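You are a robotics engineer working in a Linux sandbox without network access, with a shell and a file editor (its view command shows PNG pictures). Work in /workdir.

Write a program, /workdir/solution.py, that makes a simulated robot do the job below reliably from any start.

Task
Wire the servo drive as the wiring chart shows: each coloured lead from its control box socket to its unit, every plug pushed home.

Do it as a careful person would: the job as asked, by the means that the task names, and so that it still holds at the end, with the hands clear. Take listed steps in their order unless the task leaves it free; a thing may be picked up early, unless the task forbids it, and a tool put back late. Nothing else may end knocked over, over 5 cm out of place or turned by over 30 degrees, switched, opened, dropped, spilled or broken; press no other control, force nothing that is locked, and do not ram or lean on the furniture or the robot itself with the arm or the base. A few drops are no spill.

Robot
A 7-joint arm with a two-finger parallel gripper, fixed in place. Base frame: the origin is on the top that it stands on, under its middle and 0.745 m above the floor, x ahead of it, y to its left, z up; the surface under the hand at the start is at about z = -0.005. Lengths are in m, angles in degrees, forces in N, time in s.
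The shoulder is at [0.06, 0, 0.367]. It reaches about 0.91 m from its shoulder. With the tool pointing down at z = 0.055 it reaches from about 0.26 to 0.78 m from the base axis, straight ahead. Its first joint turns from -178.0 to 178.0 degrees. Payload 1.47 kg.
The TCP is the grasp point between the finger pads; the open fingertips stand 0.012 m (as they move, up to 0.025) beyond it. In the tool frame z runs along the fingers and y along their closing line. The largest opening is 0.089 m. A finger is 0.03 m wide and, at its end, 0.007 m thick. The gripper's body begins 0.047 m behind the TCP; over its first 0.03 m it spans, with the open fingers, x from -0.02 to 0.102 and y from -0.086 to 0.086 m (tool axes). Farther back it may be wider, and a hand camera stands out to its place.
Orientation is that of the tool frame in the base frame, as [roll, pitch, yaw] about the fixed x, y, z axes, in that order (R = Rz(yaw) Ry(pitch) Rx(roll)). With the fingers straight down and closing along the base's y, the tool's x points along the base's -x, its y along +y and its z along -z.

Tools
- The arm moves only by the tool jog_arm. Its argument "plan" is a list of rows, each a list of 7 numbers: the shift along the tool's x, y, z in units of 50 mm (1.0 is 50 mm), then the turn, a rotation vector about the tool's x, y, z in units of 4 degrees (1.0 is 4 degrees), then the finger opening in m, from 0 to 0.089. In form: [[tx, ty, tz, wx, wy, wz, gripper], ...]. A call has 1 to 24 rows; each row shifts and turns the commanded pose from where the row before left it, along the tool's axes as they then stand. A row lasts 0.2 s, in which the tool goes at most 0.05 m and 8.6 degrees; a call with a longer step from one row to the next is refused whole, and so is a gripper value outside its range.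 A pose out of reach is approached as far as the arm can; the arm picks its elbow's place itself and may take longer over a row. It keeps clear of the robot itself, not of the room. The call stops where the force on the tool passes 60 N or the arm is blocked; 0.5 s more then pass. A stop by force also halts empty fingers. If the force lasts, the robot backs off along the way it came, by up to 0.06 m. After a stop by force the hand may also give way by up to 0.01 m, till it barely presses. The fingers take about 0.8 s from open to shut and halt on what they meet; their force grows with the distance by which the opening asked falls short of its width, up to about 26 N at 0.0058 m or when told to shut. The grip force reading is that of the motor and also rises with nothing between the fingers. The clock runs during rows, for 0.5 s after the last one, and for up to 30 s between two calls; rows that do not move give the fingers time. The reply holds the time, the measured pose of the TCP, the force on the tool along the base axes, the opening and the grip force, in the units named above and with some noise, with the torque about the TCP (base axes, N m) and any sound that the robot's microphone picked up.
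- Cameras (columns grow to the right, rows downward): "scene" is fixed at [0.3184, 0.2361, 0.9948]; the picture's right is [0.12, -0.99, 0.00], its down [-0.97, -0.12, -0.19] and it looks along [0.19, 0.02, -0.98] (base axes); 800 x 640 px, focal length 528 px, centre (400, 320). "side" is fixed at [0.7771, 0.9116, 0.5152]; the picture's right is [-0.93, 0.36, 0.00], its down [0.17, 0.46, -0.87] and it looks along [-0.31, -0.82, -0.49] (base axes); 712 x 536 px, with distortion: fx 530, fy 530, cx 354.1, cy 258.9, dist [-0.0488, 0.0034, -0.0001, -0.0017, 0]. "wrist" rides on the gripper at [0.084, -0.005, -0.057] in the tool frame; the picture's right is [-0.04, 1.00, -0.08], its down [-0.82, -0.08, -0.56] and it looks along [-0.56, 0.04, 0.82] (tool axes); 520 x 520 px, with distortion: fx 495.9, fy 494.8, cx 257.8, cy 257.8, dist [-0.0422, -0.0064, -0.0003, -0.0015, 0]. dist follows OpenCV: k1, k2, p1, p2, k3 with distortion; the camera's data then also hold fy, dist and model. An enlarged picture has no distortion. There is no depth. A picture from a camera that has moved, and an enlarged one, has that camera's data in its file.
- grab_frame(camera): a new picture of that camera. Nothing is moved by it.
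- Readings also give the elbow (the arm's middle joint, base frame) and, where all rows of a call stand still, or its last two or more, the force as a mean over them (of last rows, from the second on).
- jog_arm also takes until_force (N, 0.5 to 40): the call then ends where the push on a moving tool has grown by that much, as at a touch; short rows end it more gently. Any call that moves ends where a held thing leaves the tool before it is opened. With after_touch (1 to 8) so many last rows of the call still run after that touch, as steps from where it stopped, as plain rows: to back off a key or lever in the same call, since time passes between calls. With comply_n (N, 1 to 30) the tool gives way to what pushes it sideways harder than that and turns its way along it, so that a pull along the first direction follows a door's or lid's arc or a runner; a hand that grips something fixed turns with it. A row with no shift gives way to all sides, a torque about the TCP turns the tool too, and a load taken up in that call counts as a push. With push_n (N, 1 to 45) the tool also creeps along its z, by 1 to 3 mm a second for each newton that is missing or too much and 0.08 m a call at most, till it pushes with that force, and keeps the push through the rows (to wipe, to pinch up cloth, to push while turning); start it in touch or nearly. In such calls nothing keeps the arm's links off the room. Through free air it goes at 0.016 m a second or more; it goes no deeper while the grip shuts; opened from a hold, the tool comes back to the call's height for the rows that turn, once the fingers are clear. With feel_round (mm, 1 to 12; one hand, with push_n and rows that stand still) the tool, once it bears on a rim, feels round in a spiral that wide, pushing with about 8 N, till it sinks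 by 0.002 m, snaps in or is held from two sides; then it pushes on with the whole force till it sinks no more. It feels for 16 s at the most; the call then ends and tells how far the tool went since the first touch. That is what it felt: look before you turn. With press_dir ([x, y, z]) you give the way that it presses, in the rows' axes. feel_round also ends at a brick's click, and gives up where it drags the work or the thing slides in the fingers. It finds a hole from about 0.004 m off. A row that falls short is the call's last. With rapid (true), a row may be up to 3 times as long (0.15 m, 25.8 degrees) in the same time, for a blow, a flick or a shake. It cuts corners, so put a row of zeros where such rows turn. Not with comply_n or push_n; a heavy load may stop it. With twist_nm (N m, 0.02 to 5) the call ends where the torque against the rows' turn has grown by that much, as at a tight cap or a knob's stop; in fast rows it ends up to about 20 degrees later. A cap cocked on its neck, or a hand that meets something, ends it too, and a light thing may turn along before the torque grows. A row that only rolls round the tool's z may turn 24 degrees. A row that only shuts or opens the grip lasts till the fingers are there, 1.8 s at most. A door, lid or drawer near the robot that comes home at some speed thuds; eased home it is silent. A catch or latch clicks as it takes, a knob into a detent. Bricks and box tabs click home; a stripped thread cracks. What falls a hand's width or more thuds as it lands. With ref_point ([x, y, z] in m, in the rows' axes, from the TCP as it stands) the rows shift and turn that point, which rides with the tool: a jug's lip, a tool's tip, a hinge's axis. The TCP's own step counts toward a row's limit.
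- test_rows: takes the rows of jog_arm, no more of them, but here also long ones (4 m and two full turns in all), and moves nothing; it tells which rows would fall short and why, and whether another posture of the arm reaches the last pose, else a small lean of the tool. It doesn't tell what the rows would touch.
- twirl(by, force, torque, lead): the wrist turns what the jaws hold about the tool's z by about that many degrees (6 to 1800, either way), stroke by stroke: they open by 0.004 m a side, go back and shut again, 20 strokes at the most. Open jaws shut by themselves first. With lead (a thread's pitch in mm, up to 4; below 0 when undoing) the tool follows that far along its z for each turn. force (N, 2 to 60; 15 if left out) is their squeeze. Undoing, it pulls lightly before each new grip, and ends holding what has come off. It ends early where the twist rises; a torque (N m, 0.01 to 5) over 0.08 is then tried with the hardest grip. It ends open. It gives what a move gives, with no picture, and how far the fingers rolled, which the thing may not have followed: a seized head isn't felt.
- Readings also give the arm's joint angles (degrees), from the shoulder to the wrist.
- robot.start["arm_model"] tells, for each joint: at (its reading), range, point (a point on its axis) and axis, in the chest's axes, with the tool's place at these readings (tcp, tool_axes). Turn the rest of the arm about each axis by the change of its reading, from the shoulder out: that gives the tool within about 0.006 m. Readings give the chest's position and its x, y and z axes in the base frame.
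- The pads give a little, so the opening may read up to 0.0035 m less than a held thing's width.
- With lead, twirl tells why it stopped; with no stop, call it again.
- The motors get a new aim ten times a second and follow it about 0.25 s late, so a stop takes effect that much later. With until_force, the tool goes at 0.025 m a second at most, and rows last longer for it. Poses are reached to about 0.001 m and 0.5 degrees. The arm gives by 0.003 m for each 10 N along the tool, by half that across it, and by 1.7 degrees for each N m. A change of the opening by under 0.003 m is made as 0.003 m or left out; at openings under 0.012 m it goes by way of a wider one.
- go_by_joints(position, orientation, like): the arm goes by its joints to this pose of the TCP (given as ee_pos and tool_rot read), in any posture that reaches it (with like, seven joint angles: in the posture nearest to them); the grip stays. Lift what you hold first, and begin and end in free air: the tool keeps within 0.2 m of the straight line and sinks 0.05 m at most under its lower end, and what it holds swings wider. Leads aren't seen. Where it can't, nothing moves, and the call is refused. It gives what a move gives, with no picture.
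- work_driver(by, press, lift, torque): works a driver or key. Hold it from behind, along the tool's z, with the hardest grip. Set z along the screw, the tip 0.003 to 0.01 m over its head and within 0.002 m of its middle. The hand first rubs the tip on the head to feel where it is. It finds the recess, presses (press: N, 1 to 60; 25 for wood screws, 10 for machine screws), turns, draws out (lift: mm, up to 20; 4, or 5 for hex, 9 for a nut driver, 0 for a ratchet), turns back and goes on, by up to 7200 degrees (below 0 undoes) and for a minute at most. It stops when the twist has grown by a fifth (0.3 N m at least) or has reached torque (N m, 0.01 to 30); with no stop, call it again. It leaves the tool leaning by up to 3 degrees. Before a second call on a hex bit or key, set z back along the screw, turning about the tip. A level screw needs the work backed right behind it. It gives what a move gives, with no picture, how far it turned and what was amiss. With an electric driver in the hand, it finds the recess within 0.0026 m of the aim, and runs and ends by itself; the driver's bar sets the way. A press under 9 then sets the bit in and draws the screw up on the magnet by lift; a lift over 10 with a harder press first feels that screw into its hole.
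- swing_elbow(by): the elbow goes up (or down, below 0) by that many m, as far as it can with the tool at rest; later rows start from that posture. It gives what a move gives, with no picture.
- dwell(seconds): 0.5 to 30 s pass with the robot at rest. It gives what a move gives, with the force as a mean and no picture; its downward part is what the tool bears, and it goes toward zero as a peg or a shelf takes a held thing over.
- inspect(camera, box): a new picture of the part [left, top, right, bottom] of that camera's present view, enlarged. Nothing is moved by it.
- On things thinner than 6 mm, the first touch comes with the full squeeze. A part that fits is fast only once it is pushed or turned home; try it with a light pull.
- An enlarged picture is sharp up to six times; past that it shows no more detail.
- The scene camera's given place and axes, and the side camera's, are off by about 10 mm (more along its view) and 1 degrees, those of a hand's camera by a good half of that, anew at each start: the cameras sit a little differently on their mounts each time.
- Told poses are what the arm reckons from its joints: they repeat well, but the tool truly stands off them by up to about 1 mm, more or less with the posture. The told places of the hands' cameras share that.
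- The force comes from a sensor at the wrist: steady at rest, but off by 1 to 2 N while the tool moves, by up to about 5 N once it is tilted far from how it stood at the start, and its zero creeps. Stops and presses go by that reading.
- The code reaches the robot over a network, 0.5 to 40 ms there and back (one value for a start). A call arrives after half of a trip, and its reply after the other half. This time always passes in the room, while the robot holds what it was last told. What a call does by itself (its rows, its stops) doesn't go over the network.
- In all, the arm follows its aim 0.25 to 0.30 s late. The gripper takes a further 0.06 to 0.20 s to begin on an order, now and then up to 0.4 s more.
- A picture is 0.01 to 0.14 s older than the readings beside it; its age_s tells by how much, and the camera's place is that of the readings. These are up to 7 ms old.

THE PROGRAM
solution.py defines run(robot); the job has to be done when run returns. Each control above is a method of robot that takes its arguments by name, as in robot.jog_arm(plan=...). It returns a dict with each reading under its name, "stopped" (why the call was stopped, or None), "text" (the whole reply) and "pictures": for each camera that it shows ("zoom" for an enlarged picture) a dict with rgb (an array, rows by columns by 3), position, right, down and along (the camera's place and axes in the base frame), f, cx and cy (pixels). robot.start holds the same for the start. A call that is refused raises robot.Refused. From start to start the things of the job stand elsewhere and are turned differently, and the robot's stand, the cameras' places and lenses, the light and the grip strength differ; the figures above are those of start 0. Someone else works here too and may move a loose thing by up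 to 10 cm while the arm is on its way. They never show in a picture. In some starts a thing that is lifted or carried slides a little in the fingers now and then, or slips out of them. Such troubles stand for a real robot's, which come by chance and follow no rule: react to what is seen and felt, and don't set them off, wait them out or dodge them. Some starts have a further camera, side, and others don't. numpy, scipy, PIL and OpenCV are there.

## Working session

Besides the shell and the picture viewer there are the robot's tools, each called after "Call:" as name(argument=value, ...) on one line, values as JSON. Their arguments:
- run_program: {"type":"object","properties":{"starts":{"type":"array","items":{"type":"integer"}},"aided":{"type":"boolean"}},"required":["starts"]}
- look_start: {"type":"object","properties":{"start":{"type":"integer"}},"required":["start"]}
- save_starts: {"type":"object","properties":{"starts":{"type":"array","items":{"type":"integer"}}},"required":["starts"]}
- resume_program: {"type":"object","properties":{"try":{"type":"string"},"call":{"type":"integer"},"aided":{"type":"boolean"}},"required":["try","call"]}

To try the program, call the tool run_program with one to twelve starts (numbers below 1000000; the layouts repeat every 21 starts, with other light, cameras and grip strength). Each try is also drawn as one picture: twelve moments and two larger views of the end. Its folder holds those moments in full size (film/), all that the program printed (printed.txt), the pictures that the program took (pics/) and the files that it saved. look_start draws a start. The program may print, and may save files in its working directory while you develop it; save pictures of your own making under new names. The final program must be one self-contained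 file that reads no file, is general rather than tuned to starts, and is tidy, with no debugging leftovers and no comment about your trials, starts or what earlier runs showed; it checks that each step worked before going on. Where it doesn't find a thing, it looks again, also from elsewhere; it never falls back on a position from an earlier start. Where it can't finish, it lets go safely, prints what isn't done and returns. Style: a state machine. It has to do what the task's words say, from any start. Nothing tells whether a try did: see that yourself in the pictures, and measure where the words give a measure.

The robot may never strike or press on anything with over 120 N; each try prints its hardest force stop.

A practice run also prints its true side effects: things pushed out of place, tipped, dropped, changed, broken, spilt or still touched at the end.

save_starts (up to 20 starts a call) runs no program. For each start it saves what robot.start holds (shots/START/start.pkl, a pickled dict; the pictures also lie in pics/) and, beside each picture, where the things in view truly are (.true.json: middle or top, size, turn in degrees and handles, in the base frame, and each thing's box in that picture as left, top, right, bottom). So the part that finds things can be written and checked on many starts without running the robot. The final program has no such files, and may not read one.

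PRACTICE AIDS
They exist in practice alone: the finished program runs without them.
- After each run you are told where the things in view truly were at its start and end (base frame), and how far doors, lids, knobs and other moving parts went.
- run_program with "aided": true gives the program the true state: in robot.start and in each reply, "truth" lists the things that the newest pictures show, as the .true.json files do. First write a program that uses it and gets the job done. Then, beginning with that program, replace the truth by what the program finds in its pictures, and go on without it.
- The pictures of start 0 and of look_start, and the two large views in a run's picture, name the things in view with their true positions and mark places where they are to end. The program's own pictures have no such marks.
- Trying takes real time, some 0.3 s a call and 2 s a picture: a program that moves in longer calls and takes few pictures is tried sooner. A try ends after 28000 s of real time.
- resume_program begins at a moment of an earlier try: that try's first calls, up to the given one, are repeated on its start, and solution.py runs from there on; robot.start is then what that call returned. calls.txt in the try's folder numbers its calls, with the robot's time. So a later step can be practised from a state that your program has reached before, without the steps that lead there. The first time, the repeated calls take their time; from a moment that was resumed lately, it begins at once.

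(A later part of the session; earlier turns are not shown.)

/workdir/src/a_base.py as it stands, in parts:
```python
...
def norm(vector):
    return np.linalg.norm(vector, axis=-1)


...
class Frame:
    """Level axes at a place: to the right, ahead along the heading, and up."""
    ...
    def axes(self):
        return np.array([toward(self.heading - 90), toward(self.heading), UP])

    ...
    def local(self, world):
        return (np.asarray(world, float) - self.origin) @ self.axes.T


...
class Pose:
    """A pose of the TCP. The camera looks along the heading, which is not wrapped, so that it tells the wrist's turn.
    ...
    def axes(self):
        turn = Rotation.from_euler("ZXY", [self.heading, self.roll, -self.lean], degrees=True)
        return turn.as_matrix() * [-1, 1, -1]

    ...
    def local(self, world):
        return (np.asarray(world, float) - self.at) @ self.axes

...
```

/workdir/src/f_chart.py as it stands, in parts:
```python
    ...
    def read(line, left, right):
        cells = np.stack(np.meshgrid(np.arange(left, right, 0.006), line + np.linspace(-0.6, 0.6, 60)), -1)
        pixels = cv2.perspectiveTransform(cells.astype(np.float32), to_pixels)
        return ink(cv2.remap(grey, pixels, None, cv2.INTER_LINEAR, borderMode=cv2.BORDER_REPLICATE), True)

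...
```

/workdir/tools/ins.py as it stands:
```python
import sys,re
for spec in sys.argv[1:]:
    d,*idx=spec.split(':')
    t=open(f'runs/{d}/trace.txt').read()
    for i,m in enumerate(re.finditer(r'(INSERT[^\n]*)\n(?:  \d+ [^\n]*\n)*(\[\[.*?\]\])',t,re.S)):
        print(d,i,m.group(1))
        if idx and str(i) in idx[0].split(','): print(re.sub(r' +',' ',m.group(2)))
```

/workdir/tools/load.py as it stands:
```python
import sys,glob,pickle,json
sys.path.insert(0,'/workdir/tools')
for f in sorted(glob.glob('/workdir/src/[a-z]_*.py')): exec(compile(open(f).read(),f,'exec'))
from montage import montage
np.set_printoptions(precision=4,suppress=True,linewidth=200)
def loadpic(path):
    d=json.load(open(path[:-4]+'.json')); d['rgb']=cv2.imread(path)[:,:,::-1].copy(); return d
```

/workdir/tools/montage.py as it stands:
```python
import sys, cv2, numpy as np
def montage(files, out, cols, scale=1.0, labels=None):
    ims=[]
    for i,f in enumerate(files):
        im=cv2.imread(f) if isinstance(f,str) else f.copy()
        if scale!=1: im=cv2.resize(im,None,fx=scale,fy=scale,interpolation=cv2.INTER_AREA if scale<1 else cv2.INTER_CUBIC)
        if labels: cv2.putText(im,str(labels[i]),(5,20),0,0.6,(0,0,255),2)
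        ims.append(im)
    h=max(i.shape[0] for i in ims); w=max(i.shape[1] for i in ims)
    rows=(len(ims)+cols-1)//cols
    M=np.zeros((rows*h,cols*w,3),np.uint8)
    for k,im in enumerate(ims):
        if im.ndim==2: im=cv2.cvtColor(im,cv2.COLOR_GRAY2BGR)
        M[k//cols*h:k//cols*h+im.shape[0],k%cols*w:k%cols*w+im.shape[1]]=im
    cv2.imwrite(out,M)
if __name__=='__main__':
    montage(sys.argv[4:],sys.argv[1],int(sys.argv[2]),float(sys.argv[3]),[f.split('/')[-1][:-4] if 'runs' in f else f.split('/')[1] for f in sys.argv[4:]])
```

```bash
cd /workdir && cat > tools/tip.py <<'E'
import sys,pickle,glob
exec(open('/workdir/tools/load.py').read())
for d in sys.argv[1:]:
    K=pickle.load(open(f'{d}/kept.pkl','rb'))
    T0=[k for k in K if k['tag']=='table'][-1]; row=Frame(**T0['row']); print(d,'row',row,'table',T0['z'],'robot',row.local([0,0,0]))
    for k in K:
        if k['tag'] in('carried','seated'):
            P=Pose(**k['pose'])
            T=[t for t in k['truth'] if t['name'].startswith(k['colour']) and 'plug' in t['name']]
            t=min(T,key=lambda t:norm(np.array(t['centre'])-P.at))
            c=(np.array(t['centre'])-T0['sockets'][k['socket']])@row.axes.T*1000
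            print('  ',k['n'],k['tag'].ljust(8),k['colour'].ljust(7),k['socket'],c.round(1),'yaw',round((t['yaw']-row.heading+45)%90-45,1),'tilt',t['tilt'],'hand',round(P.heading-row.heading,1),round(P.lean,1),round(P.roll,1),'inhand',(P.local(t['centre'])*1000).round(1),k['width'])
E
python tools/tip.py runs/013_start2 runs/013_start10 runs/013_start3 runs/013_start4 runs/012_start2
```

```text
runs/013_start2 row Frame(origin=array([ 0.3399, -0.4618, -0.0011]), heading=np.float64(-4.744354409912231)) table -0.0032000000000000015 robot [-0.4321 -0.3769  0.0011]
   63 carried  blue    1 [ -0.1 -32.7  -0.9] yaw -0.3 tilt 90 hand -0.1 4.5 0.1 inhand [-7.3  0.  19.8] 0.0165
   80 seated   blue    1 [ -0.7 -13.7   0.1] yaw -0.3 tilt 90 hand -0.0 4.7 0.1 inhand [-7.6 -0.1 19.8] 0.0165
   100 carried  blue    5 [ -2.  -33.3  -1.8] yaw -0.3 tilt 93 hand -0.0 12.1 25.4 inhand [-6.6 -0.3 24.7] 0.0165
   119 seated   blue    5 [ -2.5 -28.3   3.2] yaw -0.3 tilt 93 hand -0.0 12.1 25.4 inhand [-7.2  0.2 24.2] 0.0165
   139 carried  blue    5 [ -1.  -34.2  -0.8] yaw -0.3 tilt 90 hand 0.0 12.2 24.8 inhand [-6.7 -0.1 22.7] 0.0165
   158 seated   blue    5 [ -0.4 -29.1   3.2] yaw -0.3 tilt 90 hand 0.0 12.2 24.8 inhand [-6.8 -0.3 22.8] 0.0165
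   204 carried  blue    5 [ -4.  -33.5  -2.8] yaw -0.3 tilt 90 hand 0.2 12.2 25.2 inhand [-6.5 -0.9 25.5] 0.0165
   223 seated   blue    5 [ -4.4 -29.5   2.2] yaw -0.3 tilt 90 hand 0.1 12.1 25.4 inhand [-6.9 -0.2 25.7] 0.0165
   243 carried  blue    5 [  0.5 -40.1  -0.8] yaw -0.3 tilt 90 hand 0.1 18.9 -0.1 inhand [-4.4 -0.2 24.6] 0.0165
   259 seated   blue    5 [  2.4 -14.9   0.2] yaw 0.7 tilt 90 hand 0.4 19.1 0.2 inhand [-4.9 -0.3 24.1] 0.0165
   304 carried  yellow  6 [  1.7 -33.6   0.1] yaw -0.3 tilt 88 hand -0.3 12.1 -25.1 inhand [-7.5 -0.5 22.3] 0.0165
   323 seated   yellow  6 [ -0.8 -26.8   3.1] yaw -0.3 tilt 88 hand -0.3 12.1 -25.1 inhand [-7.1 -0.7 22.6] 0.0165
   368 carried  yellow  6 [  2.7 -32.6  -0.9] yaw -0.3 tilt 94 hand 0.3 12.1 -25.1 inhand [-9.8 -0.6 25.2] 0.0165
   387 seated   yellow  6 [ -0.1 -23.8  -0.9] yaw -0.3 tilt 94 hand 0.3 11.9 -25.0 inhand [-9.6 -0.7 25.4] 0.0165
   407 carried  yellow  6 [  0.1 -37.8  -0.9] yaw -0.3 tilt 90 hand 0.0 18.7 -0.1 inhand [-5.3  0.1 24.6] 0.0165
   424 seated   yellow  6 [ -1.9 -13.9   0.1] yaw -0.3 tilt 90 hand -0.0 18.7 -0.2 inhand [-5.5  0.3 24.4] 0.0165
   444 carried  yellow  3 [ -0.  -32.7   0.1] yaw 0.7 tilt 89 hand 0.0 4.3 0.0 inhand [-7.8 -0.4 19.6] 0.0165
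   461 seated   yellow  3 [  2.5 -14.5   0.1] yaw -0.3 tilt 89 hand -0.0 4.4 0.3 inhand [-7.7 -0.  19.9] 0.0165
   508 carried  red     0 [ -0.1 -33.2  -1. ] yaw -0.3 tilt 89 hand 0.1 3.8 -0.1 inhand [-10.1  -0.1  20.5] 0.0165
   527 seated   red     0 [ -1.2 -20.3   0. ] yaw -0.3 tilt 89 hand 0.4 4.1 -0.2 inhand [-9.9 -0.7 21. ] 0.0165
runs/013_start10 row Frame(origin=array([0.4979, 0.3031, 0.0008]), heading=np.float64(86.22061580629389)) table -0.0006999999999999992 robot [-0.4768 -0.3353 -0.0008]
   55 carried  blue    1 [ -1.  -33.6  -0.7] yaw -0.2 tilt 90 hand 0.1 4.0 0.1 inhand [-8.6 -0.5 18.9] 0.0164
   70 seated   blue    1 [  0.7 -14.5   0.3] yaw -0.2 tilt 90 hand 0.2 4.0 0.1 inhand [-8.  -1.1 18.7] 0.0164
   110 carried  blue    5 [ -1.5 -33.6  -2.8] yaw -0.2 tilt 87 hand -0.0 11.8 24.8 inhand [-7.9 -0.5 24. ] 0.0164
   129 seated   blue    5 [ -2.8 -29.7   1.2] yaw -0.2 tilt 87 hand -0.0 11.8 24.8 inhand [-7.7  0.1 24.3] 0.0164
   147 carried  blue    5 [  0.5 -34.5   1.2] yaw 0.8 tilt 85 hand 0.2 12.5 25.1 inhand [-4.9 -0.7 20.7] 0.0168
   166 seated   blue    5 [  1.2 -29.4   3.2] yaw -0.2 tilt 85 hand 0.2 12.3 25.0 inhand [-4.3 -1.1 20.7] 0.0168
   183 carried  blue    5 [  0.5 -33.5   1.2] yaw 0.8 tilt 85 hand 0.3 12.3 24.7 inhand [-6.2 -0.6 20.6] 0.0168
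   202 seated   blue    5 [  1.7 -22.4   3.2] yaw -0.2 tilt 85 hand 0.3 12.4 25.0 inhand [-6.5  0.3 20.7] 0.0168
runs/013_start3 row Frame(origin=array([ 0.3899, -0.4301,  0.0016]), heading=np.float64(-2.050024626656459)) table -0.0008000000000000021 robot [-0.4158 -0.405  -0.0016]
   55 carried  blue    1 [  0.5 -32.6  -0.7] yaw 0.1 tilt 90 hand 0.0 4.2 -0.1 inhand [-8.7 -0.8 19.9] 0.0163
   69 seated   blue    1 [ -0.1 -14.6   0.3] yaw 0.1 tilt 90 hand 0.0 4.2 -0.1 inhand [-8.5 -0.6 19.3] 0.0163
   86 carried  blue    5 [  0.1 -33.    0.4] yaw 0.1 tilt 90 hand -0.0 11.8 24.8 inhand [-7.7 -0.6 22.3] 0.0163
   100 seated   blue    5 [  1.4 -13.    0.4] yaw 0.1 tilt 90 hand 0.0 12.1 24.8 inhand [-8.  -0.2 22.6] 0.0163
   117 carried  yellow  6 [  0.1 -32.9  -0.6] yaw 0.1 tilt 90 hand -0.0 12.0 -24.6 inhand [-8.9 -1.3 22.1] 0.0163
   131 seated   yellow  6 [ -0.5 -13.9   0.4] yaw 0.1 tilt 90 hand -0.0 12.0 -24.6 inhand [-10.   -1.3  21.1] 0.0163
   193 carried  yellow  3 [  0.8 -33.6   0.4] yaw 0.1 tilt 90 hand 0.0 4.0 -0.2 inhand [-9.4 -0.6 23.7] 0.0163
   207 seated   yellow  3 [  2.1 -13.5   0.4] yaw 0.1 tilt 90 hand 0.0 4.2 -0.1 inhand [-9.6 -0.8 23.5] 0.0163
   251 carried  red     0 [  0.4 -33.1   0.3] yaw 0.1 tilt 90 hand 0.2 4.0 0.1 inhand [-8.  -1.2 23.2] 0.0163
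   264 seated   red     0 [ -0.3 -14.1   0.3] yaw 0.1 tilt 90 hand 0.2 4.2 0.1 inhand [-8.2 -1.3 23. ] 0.0163
   283 carried  red     4 [  1.5 -31.1  -1.7] yaw 0.1 tilt 90 hand -0.0 12.0 -25.4 inhand [-9.2 -0.1 22.3] 0.0167
   302 seated   red     4 [ -1.  -19.2   0.3] yaw 0.1 tilt 90 hand -0.2 12.2 -25.2 inhand [-9.2 -0.4 22.3] 0.0163
runs/013_start4 row Frame(origin=array([ 0.543 ,  0.015 , -0.0087]), heading=np.float64(317.2222560449058)) table -0.007700000000000002 robot [ 0.3798 -0.3884  0.0087]
   82 carried  blue    5 [  1.2 -31.7  -0.4] yaw -0.2 tilt 90 hand -0.2 12.0 -25.2 inhand [-9.4 -0.6 22.5] 0.0155
   99 seated   blue    5 [ -1.  -13.3   0.6] yaw -0.2 tilt 90 hand -0.4 12.2 -25.3 inhand [-9.6 -0.4 21.9] 0.0155
   116 carried  blue    1 [  0.5 -32.5  -0.2] yaw -0.2 tilt 88 hand 0.1 4.1 0.1 inhand [-8.  -0.3 20.3] 0.0155
   135 seated   blue    1 [  0.3 -17.6   0.8] yaw -0.2 tilt 88 hand -0.0 4.0 -0.2 inhand [-8.  -0.4 20.9] 0.0155
runs/012_start2 row Frame(origin=array([ 0.34  , -0.4618, -0.0012]), heading=np.float64(-4.761662012129201)) table -0.0032000000000000015 robot [-0.432  -0.3772  0.0012]
   63 carried  yellow  3 [ -0.2 -32.9  -0.8] yaw -0.2 tilt 90 hand 0.0 9.8 -0.2 inhand [-9.1  0.1 21.4] 0.0165
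   68 seated   yellow  3 [  2.6 -17.6   1.2] yaw -0.2 tilt 86 hand -0.2 4.6 0.5 inhand [-8.9 -0.2 21.8] 0.0165
   88 carried  yellow  6 [  1.7 -33.7  -0.8] yaw -0.2 tilt 90 hand -0.1 10.1 -25.2 inhand [-7.2 -0.5 22.6] 0.0165
   93 seated   yellow  6 [ -1.6 -17.9   1.2] yaw 0.8 tilt 86 hand 0.8 5.8 -24.1 inhand [-7.3 -0.6 22.8] 0.0165
   113 carried  blue    1 [ -0.1 -32.9  -0.9] yaw -0.2 tilt 90 hand 0.1 10.3 0.1 inhand [-6.8 -0.5 22.9] 0.0165
   118 seated   blue    1 [ -0.3 -17.9   1.1] yaw -0.2 tilt 86 hand -0.2 6.5 1.2 inhand [-7.  -0.2 22.9] 0.0165
   138 carried  blue    5 [ -0.1 -33.3  -0.7] yaw -0.2 tilt 90 hand -0.1 9.8 24.9 inhand [-8.9 -0.2 21.8] 0.0165
   143 seated   blue    5 [  2.5 -16.    1.3] yaw -0.2 tilt 88 hand 0.0 7.1 26.1 inhand [-9.  -0.1 20.8] 0.0165
   182 carried  red     4 [ 273.2 -122.2  -35.8] yaw 12.8 tilt 89 hand -0.1 10.1 -24.8 inhand [ 105.5 -233.4  154.3] 0.0
   201 carried  red     4 [ -0.1 -33.6   0.2] yaw 0.8 tilt 89 hand 0.3 9.9 -24.7 inhand [-8.1 -0.4 25.9] 0.0165
   206 seated   red     4 [ -2.4 -18.7   1.2] yaw 0.8 tilt 86 hand 0.4 5.5 -24.0 inhand [-8.   0.2 26. ] 0.0165
   224 carried  red     0 [ -0.1 -32.4   0.1] yaw -1.2 tilt 90 hand -0.1 10.1 0.1 inhand [-8.5 -0.6 25.2] 0.0176
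   229 seated   red     0 [ -1.6 -14.5   0.1] yaw -0.2 tilt 90 hand -0.5 1.6 1.2 inhand [-7.8 -0.4 22.8] 0.0176
   262 carried  green   7 [  1.5 -31.4  -0.7] yaw -0.2 tilt 90 hand 0.3 18.3 -15.2 inhand [-6.2  0.  27. ] 0.0165
   267 seated   green   7 [  2.5 -18.3   1.3] yaw 0.8 tilt 86 hand 0.5 12.7 -12.5 inhand [-6.  -0.7 27.1] 0.0165
```

```bash
cd /workdir && cat > /tmp/c.py <<'E'
exec(open('/workdir/tools/load.py').read())
import re
for d in sorted(glob.glob('runs/01[0123]_start*')):
    t=open(d+'/trace.txt').read()
    m=re.search(r'cal (\[[^\]]*\]).*?\)\) (\[\[.*?\]\])',t,re.S)
    if not m: continue
    a=np.array(re.findall(r'-?\d+\.\d*',m.group(2)),float).reshape(-1,3)
    tb=re.search(r'\ntable (\S+) (\S+)',t)
    w=re.findall(r'g (0\.01[56]\d*)',t)
    print(d,m.group(1),a[:,0],tb and round(float(tb.group(2))+.042-float(tb.group(1)),4), Counter(w).most_common(1))
E
python /tmp/c.py
```

```text
runs/010_start0 [ 0.002   0.0013  0.0018 -0.0076  0.0018  0.0016] [-0.0624 -0.0209  0.0208  0.0625 -0.2834 -0.1691  0.1694  0.2848] None []
runs/011_start1 [0.0041 0.0074 0.0007 0.0039 0.0019 0.0031] [-0.0647 -0.0215  0.0216  0.0646 -0.2847 -0.1701  0.1705  0.2847] None []
runs/011_start10 [ 0.0017 -0.0016  0.0013  0.006   0.0038 -0.0007] [-0.0654 -0.0218  0.0218  0.0654 -0.2851 -0.1709  0.1708  0.2852] None []
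runs/011_start13 [ 0.0006  0.0021 -0.0013  0.003  -0.001   0.0003] [-0.0622 -0.0207  0.0207  0.0622 -0.283  -0.1718  0.1721  0.2837] None []
runs/011_start15 [-0.0016 -0.001   0.0019 -0.0025  0.0012 -0.0008] [-0.0643 -0.0214  0.0215  0.0643 -0.2867 -0.1681  0.1681  0.2869] None []
runs/011_start18 [-0.0002  0.001  -0.0003  0.002  -0.0012 -0.    ] [-0.063  -0.021   0.021   0.063  -0.2846 -0.1702  0.17    0.2847] None []
runs/011_start20 [-0.0039 -0.0008  0.0049  0.0014 -0.0016 -0.0035] [-0.0669 -0.0223  0.0223  0.0669 -0.2864 -0.169   0.1689  0.2863] None []
runs/011_start3 [-0.0044 -0.0009  0.0025 -0.0067 -0.0021  0.0052] [-0.0645 -0.0215  0.0215  0.0645 -0.2832 -0.1705  0.1713  0.284 ] None []
runs/011_start33 [ 0.0023  0.0015  0.0007  0.0048 -0.001   0.0014] [-0.0632 -0.021   0.0211  0.0632 -0.2836 -0.1712  0.171   0.2836] None []
runs/011_start38 [ 0.0024 -0.0033 -0.0008 -0.0039  0.0007 -0.0002] [-0.0618 -0.0206  0.0206  0.0618 -0.2847 -0.1701  0.1703  0.2849] None []
runs/011_start8 [ 0.0003  0.0073 -0.0014  0.0032  0.0023  0.0023] [-0.0628 -0.021   0.0209  0.0628 -0.2837 -0.1714  0.1714  0.2835] None []
runs/012_start0 [ 0.0021  0.0018  0.0033 -0.0063  0.0038 -0.0033] [-0.0622 -0.0208  0.0207  0.0623 -0.2844 -0.1701  0.1704  0.2852] 0.0426 [('0.0156', 28)]
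runs/012_start2 [-0.0068  0.0051 -0.0016  0.0015  0.0066  0.0049] [-0.0633 -0.0211  0.0211  0.0633 -0.2829 -0.1716  0.1719  0.2832] 0.044 [('0.0165', 36)]
runs/012_start3 [-0.005  -0.0021  0.0039 -0.0034 -0.0048  0.006 ] [-0.0641 -0.0214  0.0214  0.0642 -0.2834 -0.1713  0.1712  0.2831] 0.0447 [('0.0163', 33)]
runs/012_start4 [ 0.0038  0.0018 -0.001   0.0081 -0.0017  0.0019] [-0.0627 -0.0209  0.0209  0.0627 -0.2857 -0.1692  0.1695  0.2865] 0.041 [('0.0155', 38)]
runs/013_start0 [ 0.0022  0.0017  0.0022 -0.0058  0.0039 -0.0037] [-0.0625 -0.0209  0.0208  0.0625 -0.2847 -0.1699  0.1702  0.2854] 0.0425 [('0.0156', 125)]
runs/013_start10 [ 0.0015 -0.0017  0.0027  0.0064  0.0026  0.0002] [-0.065  -0.0217  0.0217  0.0651 -0.284  -0.1705  0.1706  0.284 ] 0.0435 [('0.0168', 43)]
runs/013_start2 [-0.007   0.0051 -0.0012  0.0016  0.006   0.0051] [-0.0632 -0.021   0.021   0.0631 -0.2827 -0.1716  0.1718  0.2829] 0.0441 [('0.0165', 191)]
runs/013_start3 [-0.0052 -0.0018  0.0032 -0.0044 -0.0054  0.0061] [-0.0643 -0.0215  0.0214  0.0644 -0.2836 -0.1711  0.1711  0.2836] 0.0444 [('0.0163', 83)]
runs/013_start4 [ 0.0039  0.0019 -0.0005  0.0078 -0.0015  0.0017] [-0.0626 -0.0209  0.0208  0.0626 -0.2858 -0.1694  0.1695  0.2864] 0.041 [('0.0155', 38)]
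runs/013_start6 [ 0.0051 -0.0031  0.0006 -0.0046 -0.0052  0.0006] [-0.0639 -0.0213  0.0213  0.0639 -0.2859 -0.1701  0.1693  0.2847] 0.0422 [('0.016', 104)]
```

```bash
cd /workdir && python tools/ins.py 013_start2:8,9 013_start10:2,3 013_start3:5 013_start4:0,1 | grep -v "^ \[ -3\|^ \[ 0\." | grep -A10 -B1 "^\[\["; grep -B22 "INSERT blue 1" runs/013_start4/trace.txt | cut -c1-200 | head -24; python - <<'E'
import pickle
L=pickle.load(open('/workdir/runs/013_start4/log.pkl','rb'))
for l in L[116:130]: print(l['n'],l['reply'].get('mean force'),l['reply'].get('contact_force'),l['reply'].get('torque'),l['reply'].get('gripper_force'))
print(L[125]['reply']['text'])
E
```

```text
013_start2 8 INSERT yellow 3 0 [ -0.  -12.6   1.2] [ 2.2 -1.   1.7] snap
[[ 6. -0.2 -12.7 1. 0.5 -4.2 -0.3 16.5]
 [ 8. 0.4 -12.7 1. -0.7 -5.8 0.1 16.5]
 [ 8. 0.3 -12.6 1.1 -0.4 -7.7 0.4 16.5]
 [ 12. 0.3 -12.6 1.2 -0.9 -10.1 1. 16.5]
 [ 16. 1.9 -6.6 2.1 2.1 -6.5 0.2 16.5]
 [ 20. 1.9 -5.9 2. -0.7 -14. 3.1 16.5]
 [ 24. 2.1 -4.9 2. -2. -19. 4.7 16.5]
 [ 28. 2. -0.7 2.2 -0.4 -19. 2.6 16.5]
013_start2 9 INSERT red 0 0 [  0.2 -14.7   0.8] [-1.8 -8.7  2.8] 
[[ 6. -0.2 -14.7 0.6 -0.1 -4.2 -0. 16.5]
 [ 8. -0.4 -14.6 1.1 -0.2 -6.8 0.9 16.5]
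 [ 8. -0.4 -14.6 1.1 -0.2 -6.9 1. 16.5]
 [ 12. 0.2 -14.6 -0.2 -0.9 -11.1 1.9 16.5]
 [ 16. 0. -14.5 -0.1 0.7 -13.4 1.5 16.5]
 [ 20. -0. -14.4 0.1 -0. -17.4 1.6 16.5]
 [ 24. 0.1 -14.3 -0. -1.8 -23.2 3.9 16.5]
 [ 28. -0.1 -14.2 0.1 -0.5 -24.6 2.6 16.5]
 [ 30. -0. -14.1 0.3 -1.8 -28.4 2.9 16.5]
 [ 30. -0.3 -13.9 0.3 -0.5 -29.3 2.2 16.5]
013_start10 0 INSERT blue 1 0 [ -0.3 -10.4   0.3] [-0.4 -0.8  0.7] snap
--
013_start10 2 INSERT blue 5 25 [ -0.5 -10.1   0.9] [ 1.  -8.7  3.8] 
[[ 6. -0. -9.9 1.1 0.1 -4.8 0.9 16.8]
 [ 8. -0. -9.8 1.2 -0.3 -7.8 1.6 16.8]
 [ 8. -0. -9.8 1.2 0.1 -7.2 -0.1 16.8]
 [ 12. -0. -9.7 1.3 0.4 -12.2 1.6 16.8]
 [ 16. -0.1 -9.5 1.5 -0.4 -16.2 3.1 16.8]
 [ 20. -0.1 -9.5 1.7 0.1 -18.3 1.7 16.8]
 [ 24. 0. -9.4 1.7 -0.7 -22.5 3.3 16.8]
 [ 28. 0. -9.3 2. -0. -26.6 2.7 16.8]
 [ 30. 0.1 -9.1 2. -0.5 -30.4 4. 16.8]
 [ 30. 0.2 -9.1 2. 0.6 -28.2 0.7 16.8]
013_start10 3 INSERT blue 5 25 [ -0.2 -11.7   0.8] [ 1.3 -8.5  2.7] 
[[ 6. -0.1 -11.7 0.8 -1. -4.8 2. 16.8]
 [ 8. -0.1 -11.6 1. -0.5 -6.4 0.7 16.8]
 [ 8. -0.1 -11.6 1.1 -0.3 -8.9 1.2 16.8]
 [ 12. -0.1 -11.5 1.1 -0.2 -11.4 2.1 16.8]
 [ 16. -0.1 -11.5 1.1 -0.1 -14.8 0.8 16.8]
 [ 20. -0. -11.5 1.2 0.2 -19.9 2.8 16.8]
 [ 24. 0.1 -11.4 1.2 -0.3 -24. 4.3 16.8]
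 [ 28. 0.1 -11.2 1.5 0.1 -27.1 3.3 16.8]
 [ 30. 0.1 -11.2 1.6 0.9 -29.2 1.8 16.8]
 [ 30. 0.1 -11.1 1.7 0.9 -29.4 1.9 16.8]
013_start3 0 INSERT blue 1 0 [ -0.6 -10.6   0.9] [-0.8 -1.8  1.3] snap
--
013_start3 5 INSERT red 4 -25 [  2.  -13.   -0.7] [-1.9 -7.4  0.8] 
[[ 6. 1.8 -13.1 -0.7 -0. -4.5 0.6 16.7]
 [ 8. 1.9 -13. -0.8 -0.7 -6.6 0.8 16.7]
 [ 8. 2.4 -13. -0.3 -0.1 -7.9 -0.5 16.7]
 [ 12. 2.4 -13. -0.4 -1.3 -10.5 1.5 16.7]
 [ 16. 2.4 -12.8 -0.2 -1.7 -14.1 -0.6 16.7]
 [ 20. 2.5 -12.7 -0.3 -2.5 -18.8 2.2 16.3]
 [ 24. 2.7 -12.5 -0.1 -3. -22. 0.8 16.3]
 [ 28. 2.6 -12.4 -0. -3.5 -25.5 1.4 16.3]
 [ 30. 2.5 -12.2 0.2 -3.5 -29.3 2. 16.3]
 [ 30. 2.3 -12.2 0.1 -1.1 -28.4 1. 16.3]
013_start4 0 INSERT blue 5 -25 [  0.5 -13.4  -0.9] [-1.  -2.4  1. ] snap
[[ 6. -0.4 -12.8 0.5 -0.8 -2.5 0. 15.5]
 [ 8. -1. -11.5 1. -0.3 -5.4 0.8 15.5]
 [ 8. -1.4 -11.1 0.9 -0.4 -6.2 0.8 15.5]
 [ 12. -1.5 -8.9 0.9 0.7 -8.1 1.9 15.5]
 [ 16. -1.8 -8.1 1. 2.3 -11.7 3.4 15.5]
 [ 20. -1.8 -7.4 1.3 2.7 -16. 3.2 15.5]
 [ 24. -1.4 -6.7 1.6 1.4 -19.2 2.4 15.5]
 [ 28. -1.3 -2.2 1.5 0.9 -19.9 2.1 15.5]
013_start4 1 INSERT blue 1 0 [  0.1 -11.4   2. ] [-0.  -4.6  3.6] 
[[ 6. 0.1 -11.7 1.9 2.3 -5.1 3.5 15.5]
 [ 8. 0.3 -11.1 2.4 -0.1 -5.3 1.7 15.5]
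 [ 8. 0.2 -10.7 3. 0.3 -6.3 2.1 15.5]
 [ 12. 0. -10.1 3.4 1.5 -10.4 3.9 15.5]
 [ 16. 0.1 -7.1 3.5 -0.4 -9.1 2.1 15.5]
 [ 20. 0.2 -5.7 3.7 0.7 -15.4 3.9 15.5]
 [ 24. 0.1 -4.9 3.9 1.3 -20.1 5.9 15.5]
 [ 28. 0.1 -4.4 4.1 1.2 -24.9 4.4 15.5]
 [ 30. 0.1 -4.2 4.2 1.5 -27.4 3.9 15.5]
 [ 30. 0.1 -4.2 4.2 0.7 -28.6 2.5 15.5]
  112 jog_arm {'plan': 13, 'until_force': 4} 211.3 [0.5168, 0.1926, 0.0196] [180.0, 4.1, 140.2] F [0.3, 0.2, 0.1] g 0.0241 q [25, 39, -2, 122, -8, 18, -108] []
  113 jog_arm {'plan': 3} 212.9 [0.5168, 0.1926, 0.0196] [180.0, 4.1, 140.2] F [0.3, 0.2, 0.4] g 0.0155 q [25, 39, -2, 122, -8, 18, -108] []
  114 grab_frame {'camera': 'wrist'} []
STATE carry
  115 jog_arm {'plan': 16, 'until_force': 6} 224.4 [0.5263, 0.0586, 0.0527] [179.9, 4.1, 137.3] F [0.1, 0.2, -0.3] g 0.0155 q [10, 31, -3, 130, -6, 17, -124] []
  116 grab_frame {'camera': 'wrist'} []
STATE insert
  117 jog_arm {'plan': 3} 225.6 [0.5262, 0.0587, 0.0528] [179.9, 4.1, 137.3] F [0.1, 0.1, -0.4] g 0.0155 q [10, 31, -3, 130, -6, 17, -124] []
  118 jog_arm {'plan': 10, 'until_force': 6} 227.5 [0.5323, 0.0532, 0.053] [-179.9, 4.0, 137.3] F [0.0, 0.3, 0.0] g 0.0155 q [10, 31, -2, 128, -6, 18, -124] ['stopped in row 7: the force on the tool c
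  119 jog_arm {'plan': 5} 229.0 [0.5321, 0.0533, 0.0529] [-179.6, 3.7, 137.3] F [-5.3, 2.1, 3.3] g 0.0155 q [9, 31, -2, 128, -6, 19, -124] []
  120 jog_arm {'plan': 4} 230.4 [0.5324, 0.0528, 0.0534] [-179.8, 3.6, 137.6] F [-3.8, 3.8, 1.5] g 0.0155 q [9, 31, -2, 128, -6, 19, -125] []
  121 jog_arm {'plan': 4} 231.8 [0.5328, 0.0526, 0.054] [-179.7, 3.6, 137.6] F [-4.7, 4.2, 1.9] g 0.0155 q [9, 31, -2, 128, -6, 19, -125] []
  122 jog_arm {'plan': 5} 233.3 [0.5333, 0.0523, 0.0544] [-179.6, 3.4, 137.6] F [-8.8, 6.2, 3.6] g 0.0155 q [9, 31, -2, 128, -6, 19, -125] []
  123 jog_arm {'plan': 5} 234.9 [0.5355, 0.0502, 0.0545] [-179.7, 3.4, 137.7] F [-6.4, 6.7, 1.8] g 0.0155 q [8, 31, -2, 127, -6, 19, -126] []
  124 jog_arm {'plan': 6} 236.7 [0.5364, 0.0492, 0.0547] [-179.5, 3.0, 138.0] F [-11.8, 10.2, 3.7] g 0.0155 q [8, 32, -1, 127, -6, 20, -126] []
  125 jog_arm {'plan': 6} 238.4 [0.5371, 0.0487, 0.0549] [-179.4, 2.7, 138.2] F [-15.8, 12.9, 5.6] g 0.0155 q [7, 32, -1, 126, -6, 21, -127] []
  126 jog_arm {'plan': 6} 240.2 [0.5374, 0.0484, 0.0551] [-179.3, 2.5, 138.4] F [-19.0, 16.1, 4.1] g 0.0155 q [7, 32, -1, 126, -6, 21, -127] []
  127 jog_arm {'plan': 5} 241.7 [0.5376, 0.0483, 0.0552] [-179.2, 2.2, 138.4] F [-21.1, 17.6, 3.6] g 0.0155 q [6, 32, 0, 126, -5, 22, -127] []
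  128 jog_arm {'plan': 4} 243.1 [0.5376, 0.0482, 0.0552] [-179.1, 2.1, 138.5] F [-21.3, 19.0, 2.2] g 0.0155 q [6, 32, 0, 126, -5, 22, -128] []
  129 jog_arm {'plan': 11} 245.9 [0.5374, 0.0482, 0.0548] [-179.8, 2.9, 138.1] F [-0.6, 7.7, -9.5] g 0.0155 q [7, 32, -1, 127, -6, 20, -127] []
  130 jog_arm {'plan': 5} 247.4 [0.5373, 0.0484, 0.0547] [-179.8, 3.3, 137.8] F [0.2, 4.9, -6.9] g 0.0155 q [7, 32, -1, 127, -6, 19, -126] []
  131 jog_arm {'plan': 5} 249.0 [0.5374, 0.0486, 0.0546] [-179.8, 3.5, 137.6] F [-0.7, 3.1, -5.4] g 0.0155 q [8, 32, -1, 127, -6, 19, -125] []
INSERT blue 1 0 [  0.1 -11.4   2. ] [-0.  -4.6  3.6] 
117 [0.07, 0.18, -0.29] [0.1, 0.1, -0.4] [-0.03, 0.02, -0.01] 21.4
118 None [0.0, 0.3, 0.0] [-0.05, 0.0, 0.0] 22.3
119 [-5.23, 1.99, 3.21] [-5.3, 2.1, 3.3] [-0.1, 0.05, -0.08] 21.9
120 [-3.75, 3.86, 1.4] [-3.8, 3.8, 1.5] [0.0, 0.06, 0.01] 21.6
121 [-4.75, 4.22, 1.83] [-4.7, 4.2, 1.9] [-0.02, 0.07, -0.02] 22.3
122 [-8.57, 6.17, 3.59] [-8.8, 6.2, 3.6] [-0.02, 0.11, -0.06] 22.2
123 [-6.32, 6.62, 1.83] [-6.4, 6.7, 1.8] [0.0, 0.07, 0.0] 22.5
124 [-11.73, 10.12, 3.6] [-11.8, 10.2, 3.7] [0.08, 0.17, -0.02] 22.0
125 [-15.59, 12.86, 5.57] [-15.8, 12.9, 5.6] [0.14, 0.17, -0.03] 21.7
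126 [-19.03, 16.25, 4.15] [-19.0, 16.1, 4.1] [0.12, 0.2, -0.04] 22.4
127 [-21.11, 17.7, 3.65] [-21.1, 17.6, 3.6] [0.15, 0.23, -0.05] 22.1
128 [-21.35, 19.07, 2.18] [-21.3, 19.0, 2.2] [0.17, 0.26, -0.05] 21.4
129 [-0.64, 7.71, -9.55] [-0.6, 7.7, -9.5] [0.23, 0.14, 0.15] 22.2
130 [0.19, 4.9, -6.84] [0.2, 4.9, -6.9] [0.15, 0.08, 0.12] 21.9
t: 240.2
ee_pos: [0.5374, 0.0484, 0.0551]
tool_rot: [-179.3, 2.5, 138.4]
contact_force: [-19.0, 16.1, 4.1]
mean force: [-19.03, 16.25, 4.15]
torque: [0.12, 0.2, -0.04]
grip_width: 0.0155
gripper_force: 22.4
joint angles: [6.7, 31.7, -0.6, 126.2, -5.5, 21.1, -127.0]
elbow: [0.2579, 0.0229, 0.589]
joints allow a turn about the tool's z of: [350.0, -90.0]
chest position: [-0.0002, -0.0001, 0.367]
chest axes: [[1.0, 0.0, 0.0001], [0.0, 1.0, 0.0], [-0.0001, 0.0, 1.0]]
```

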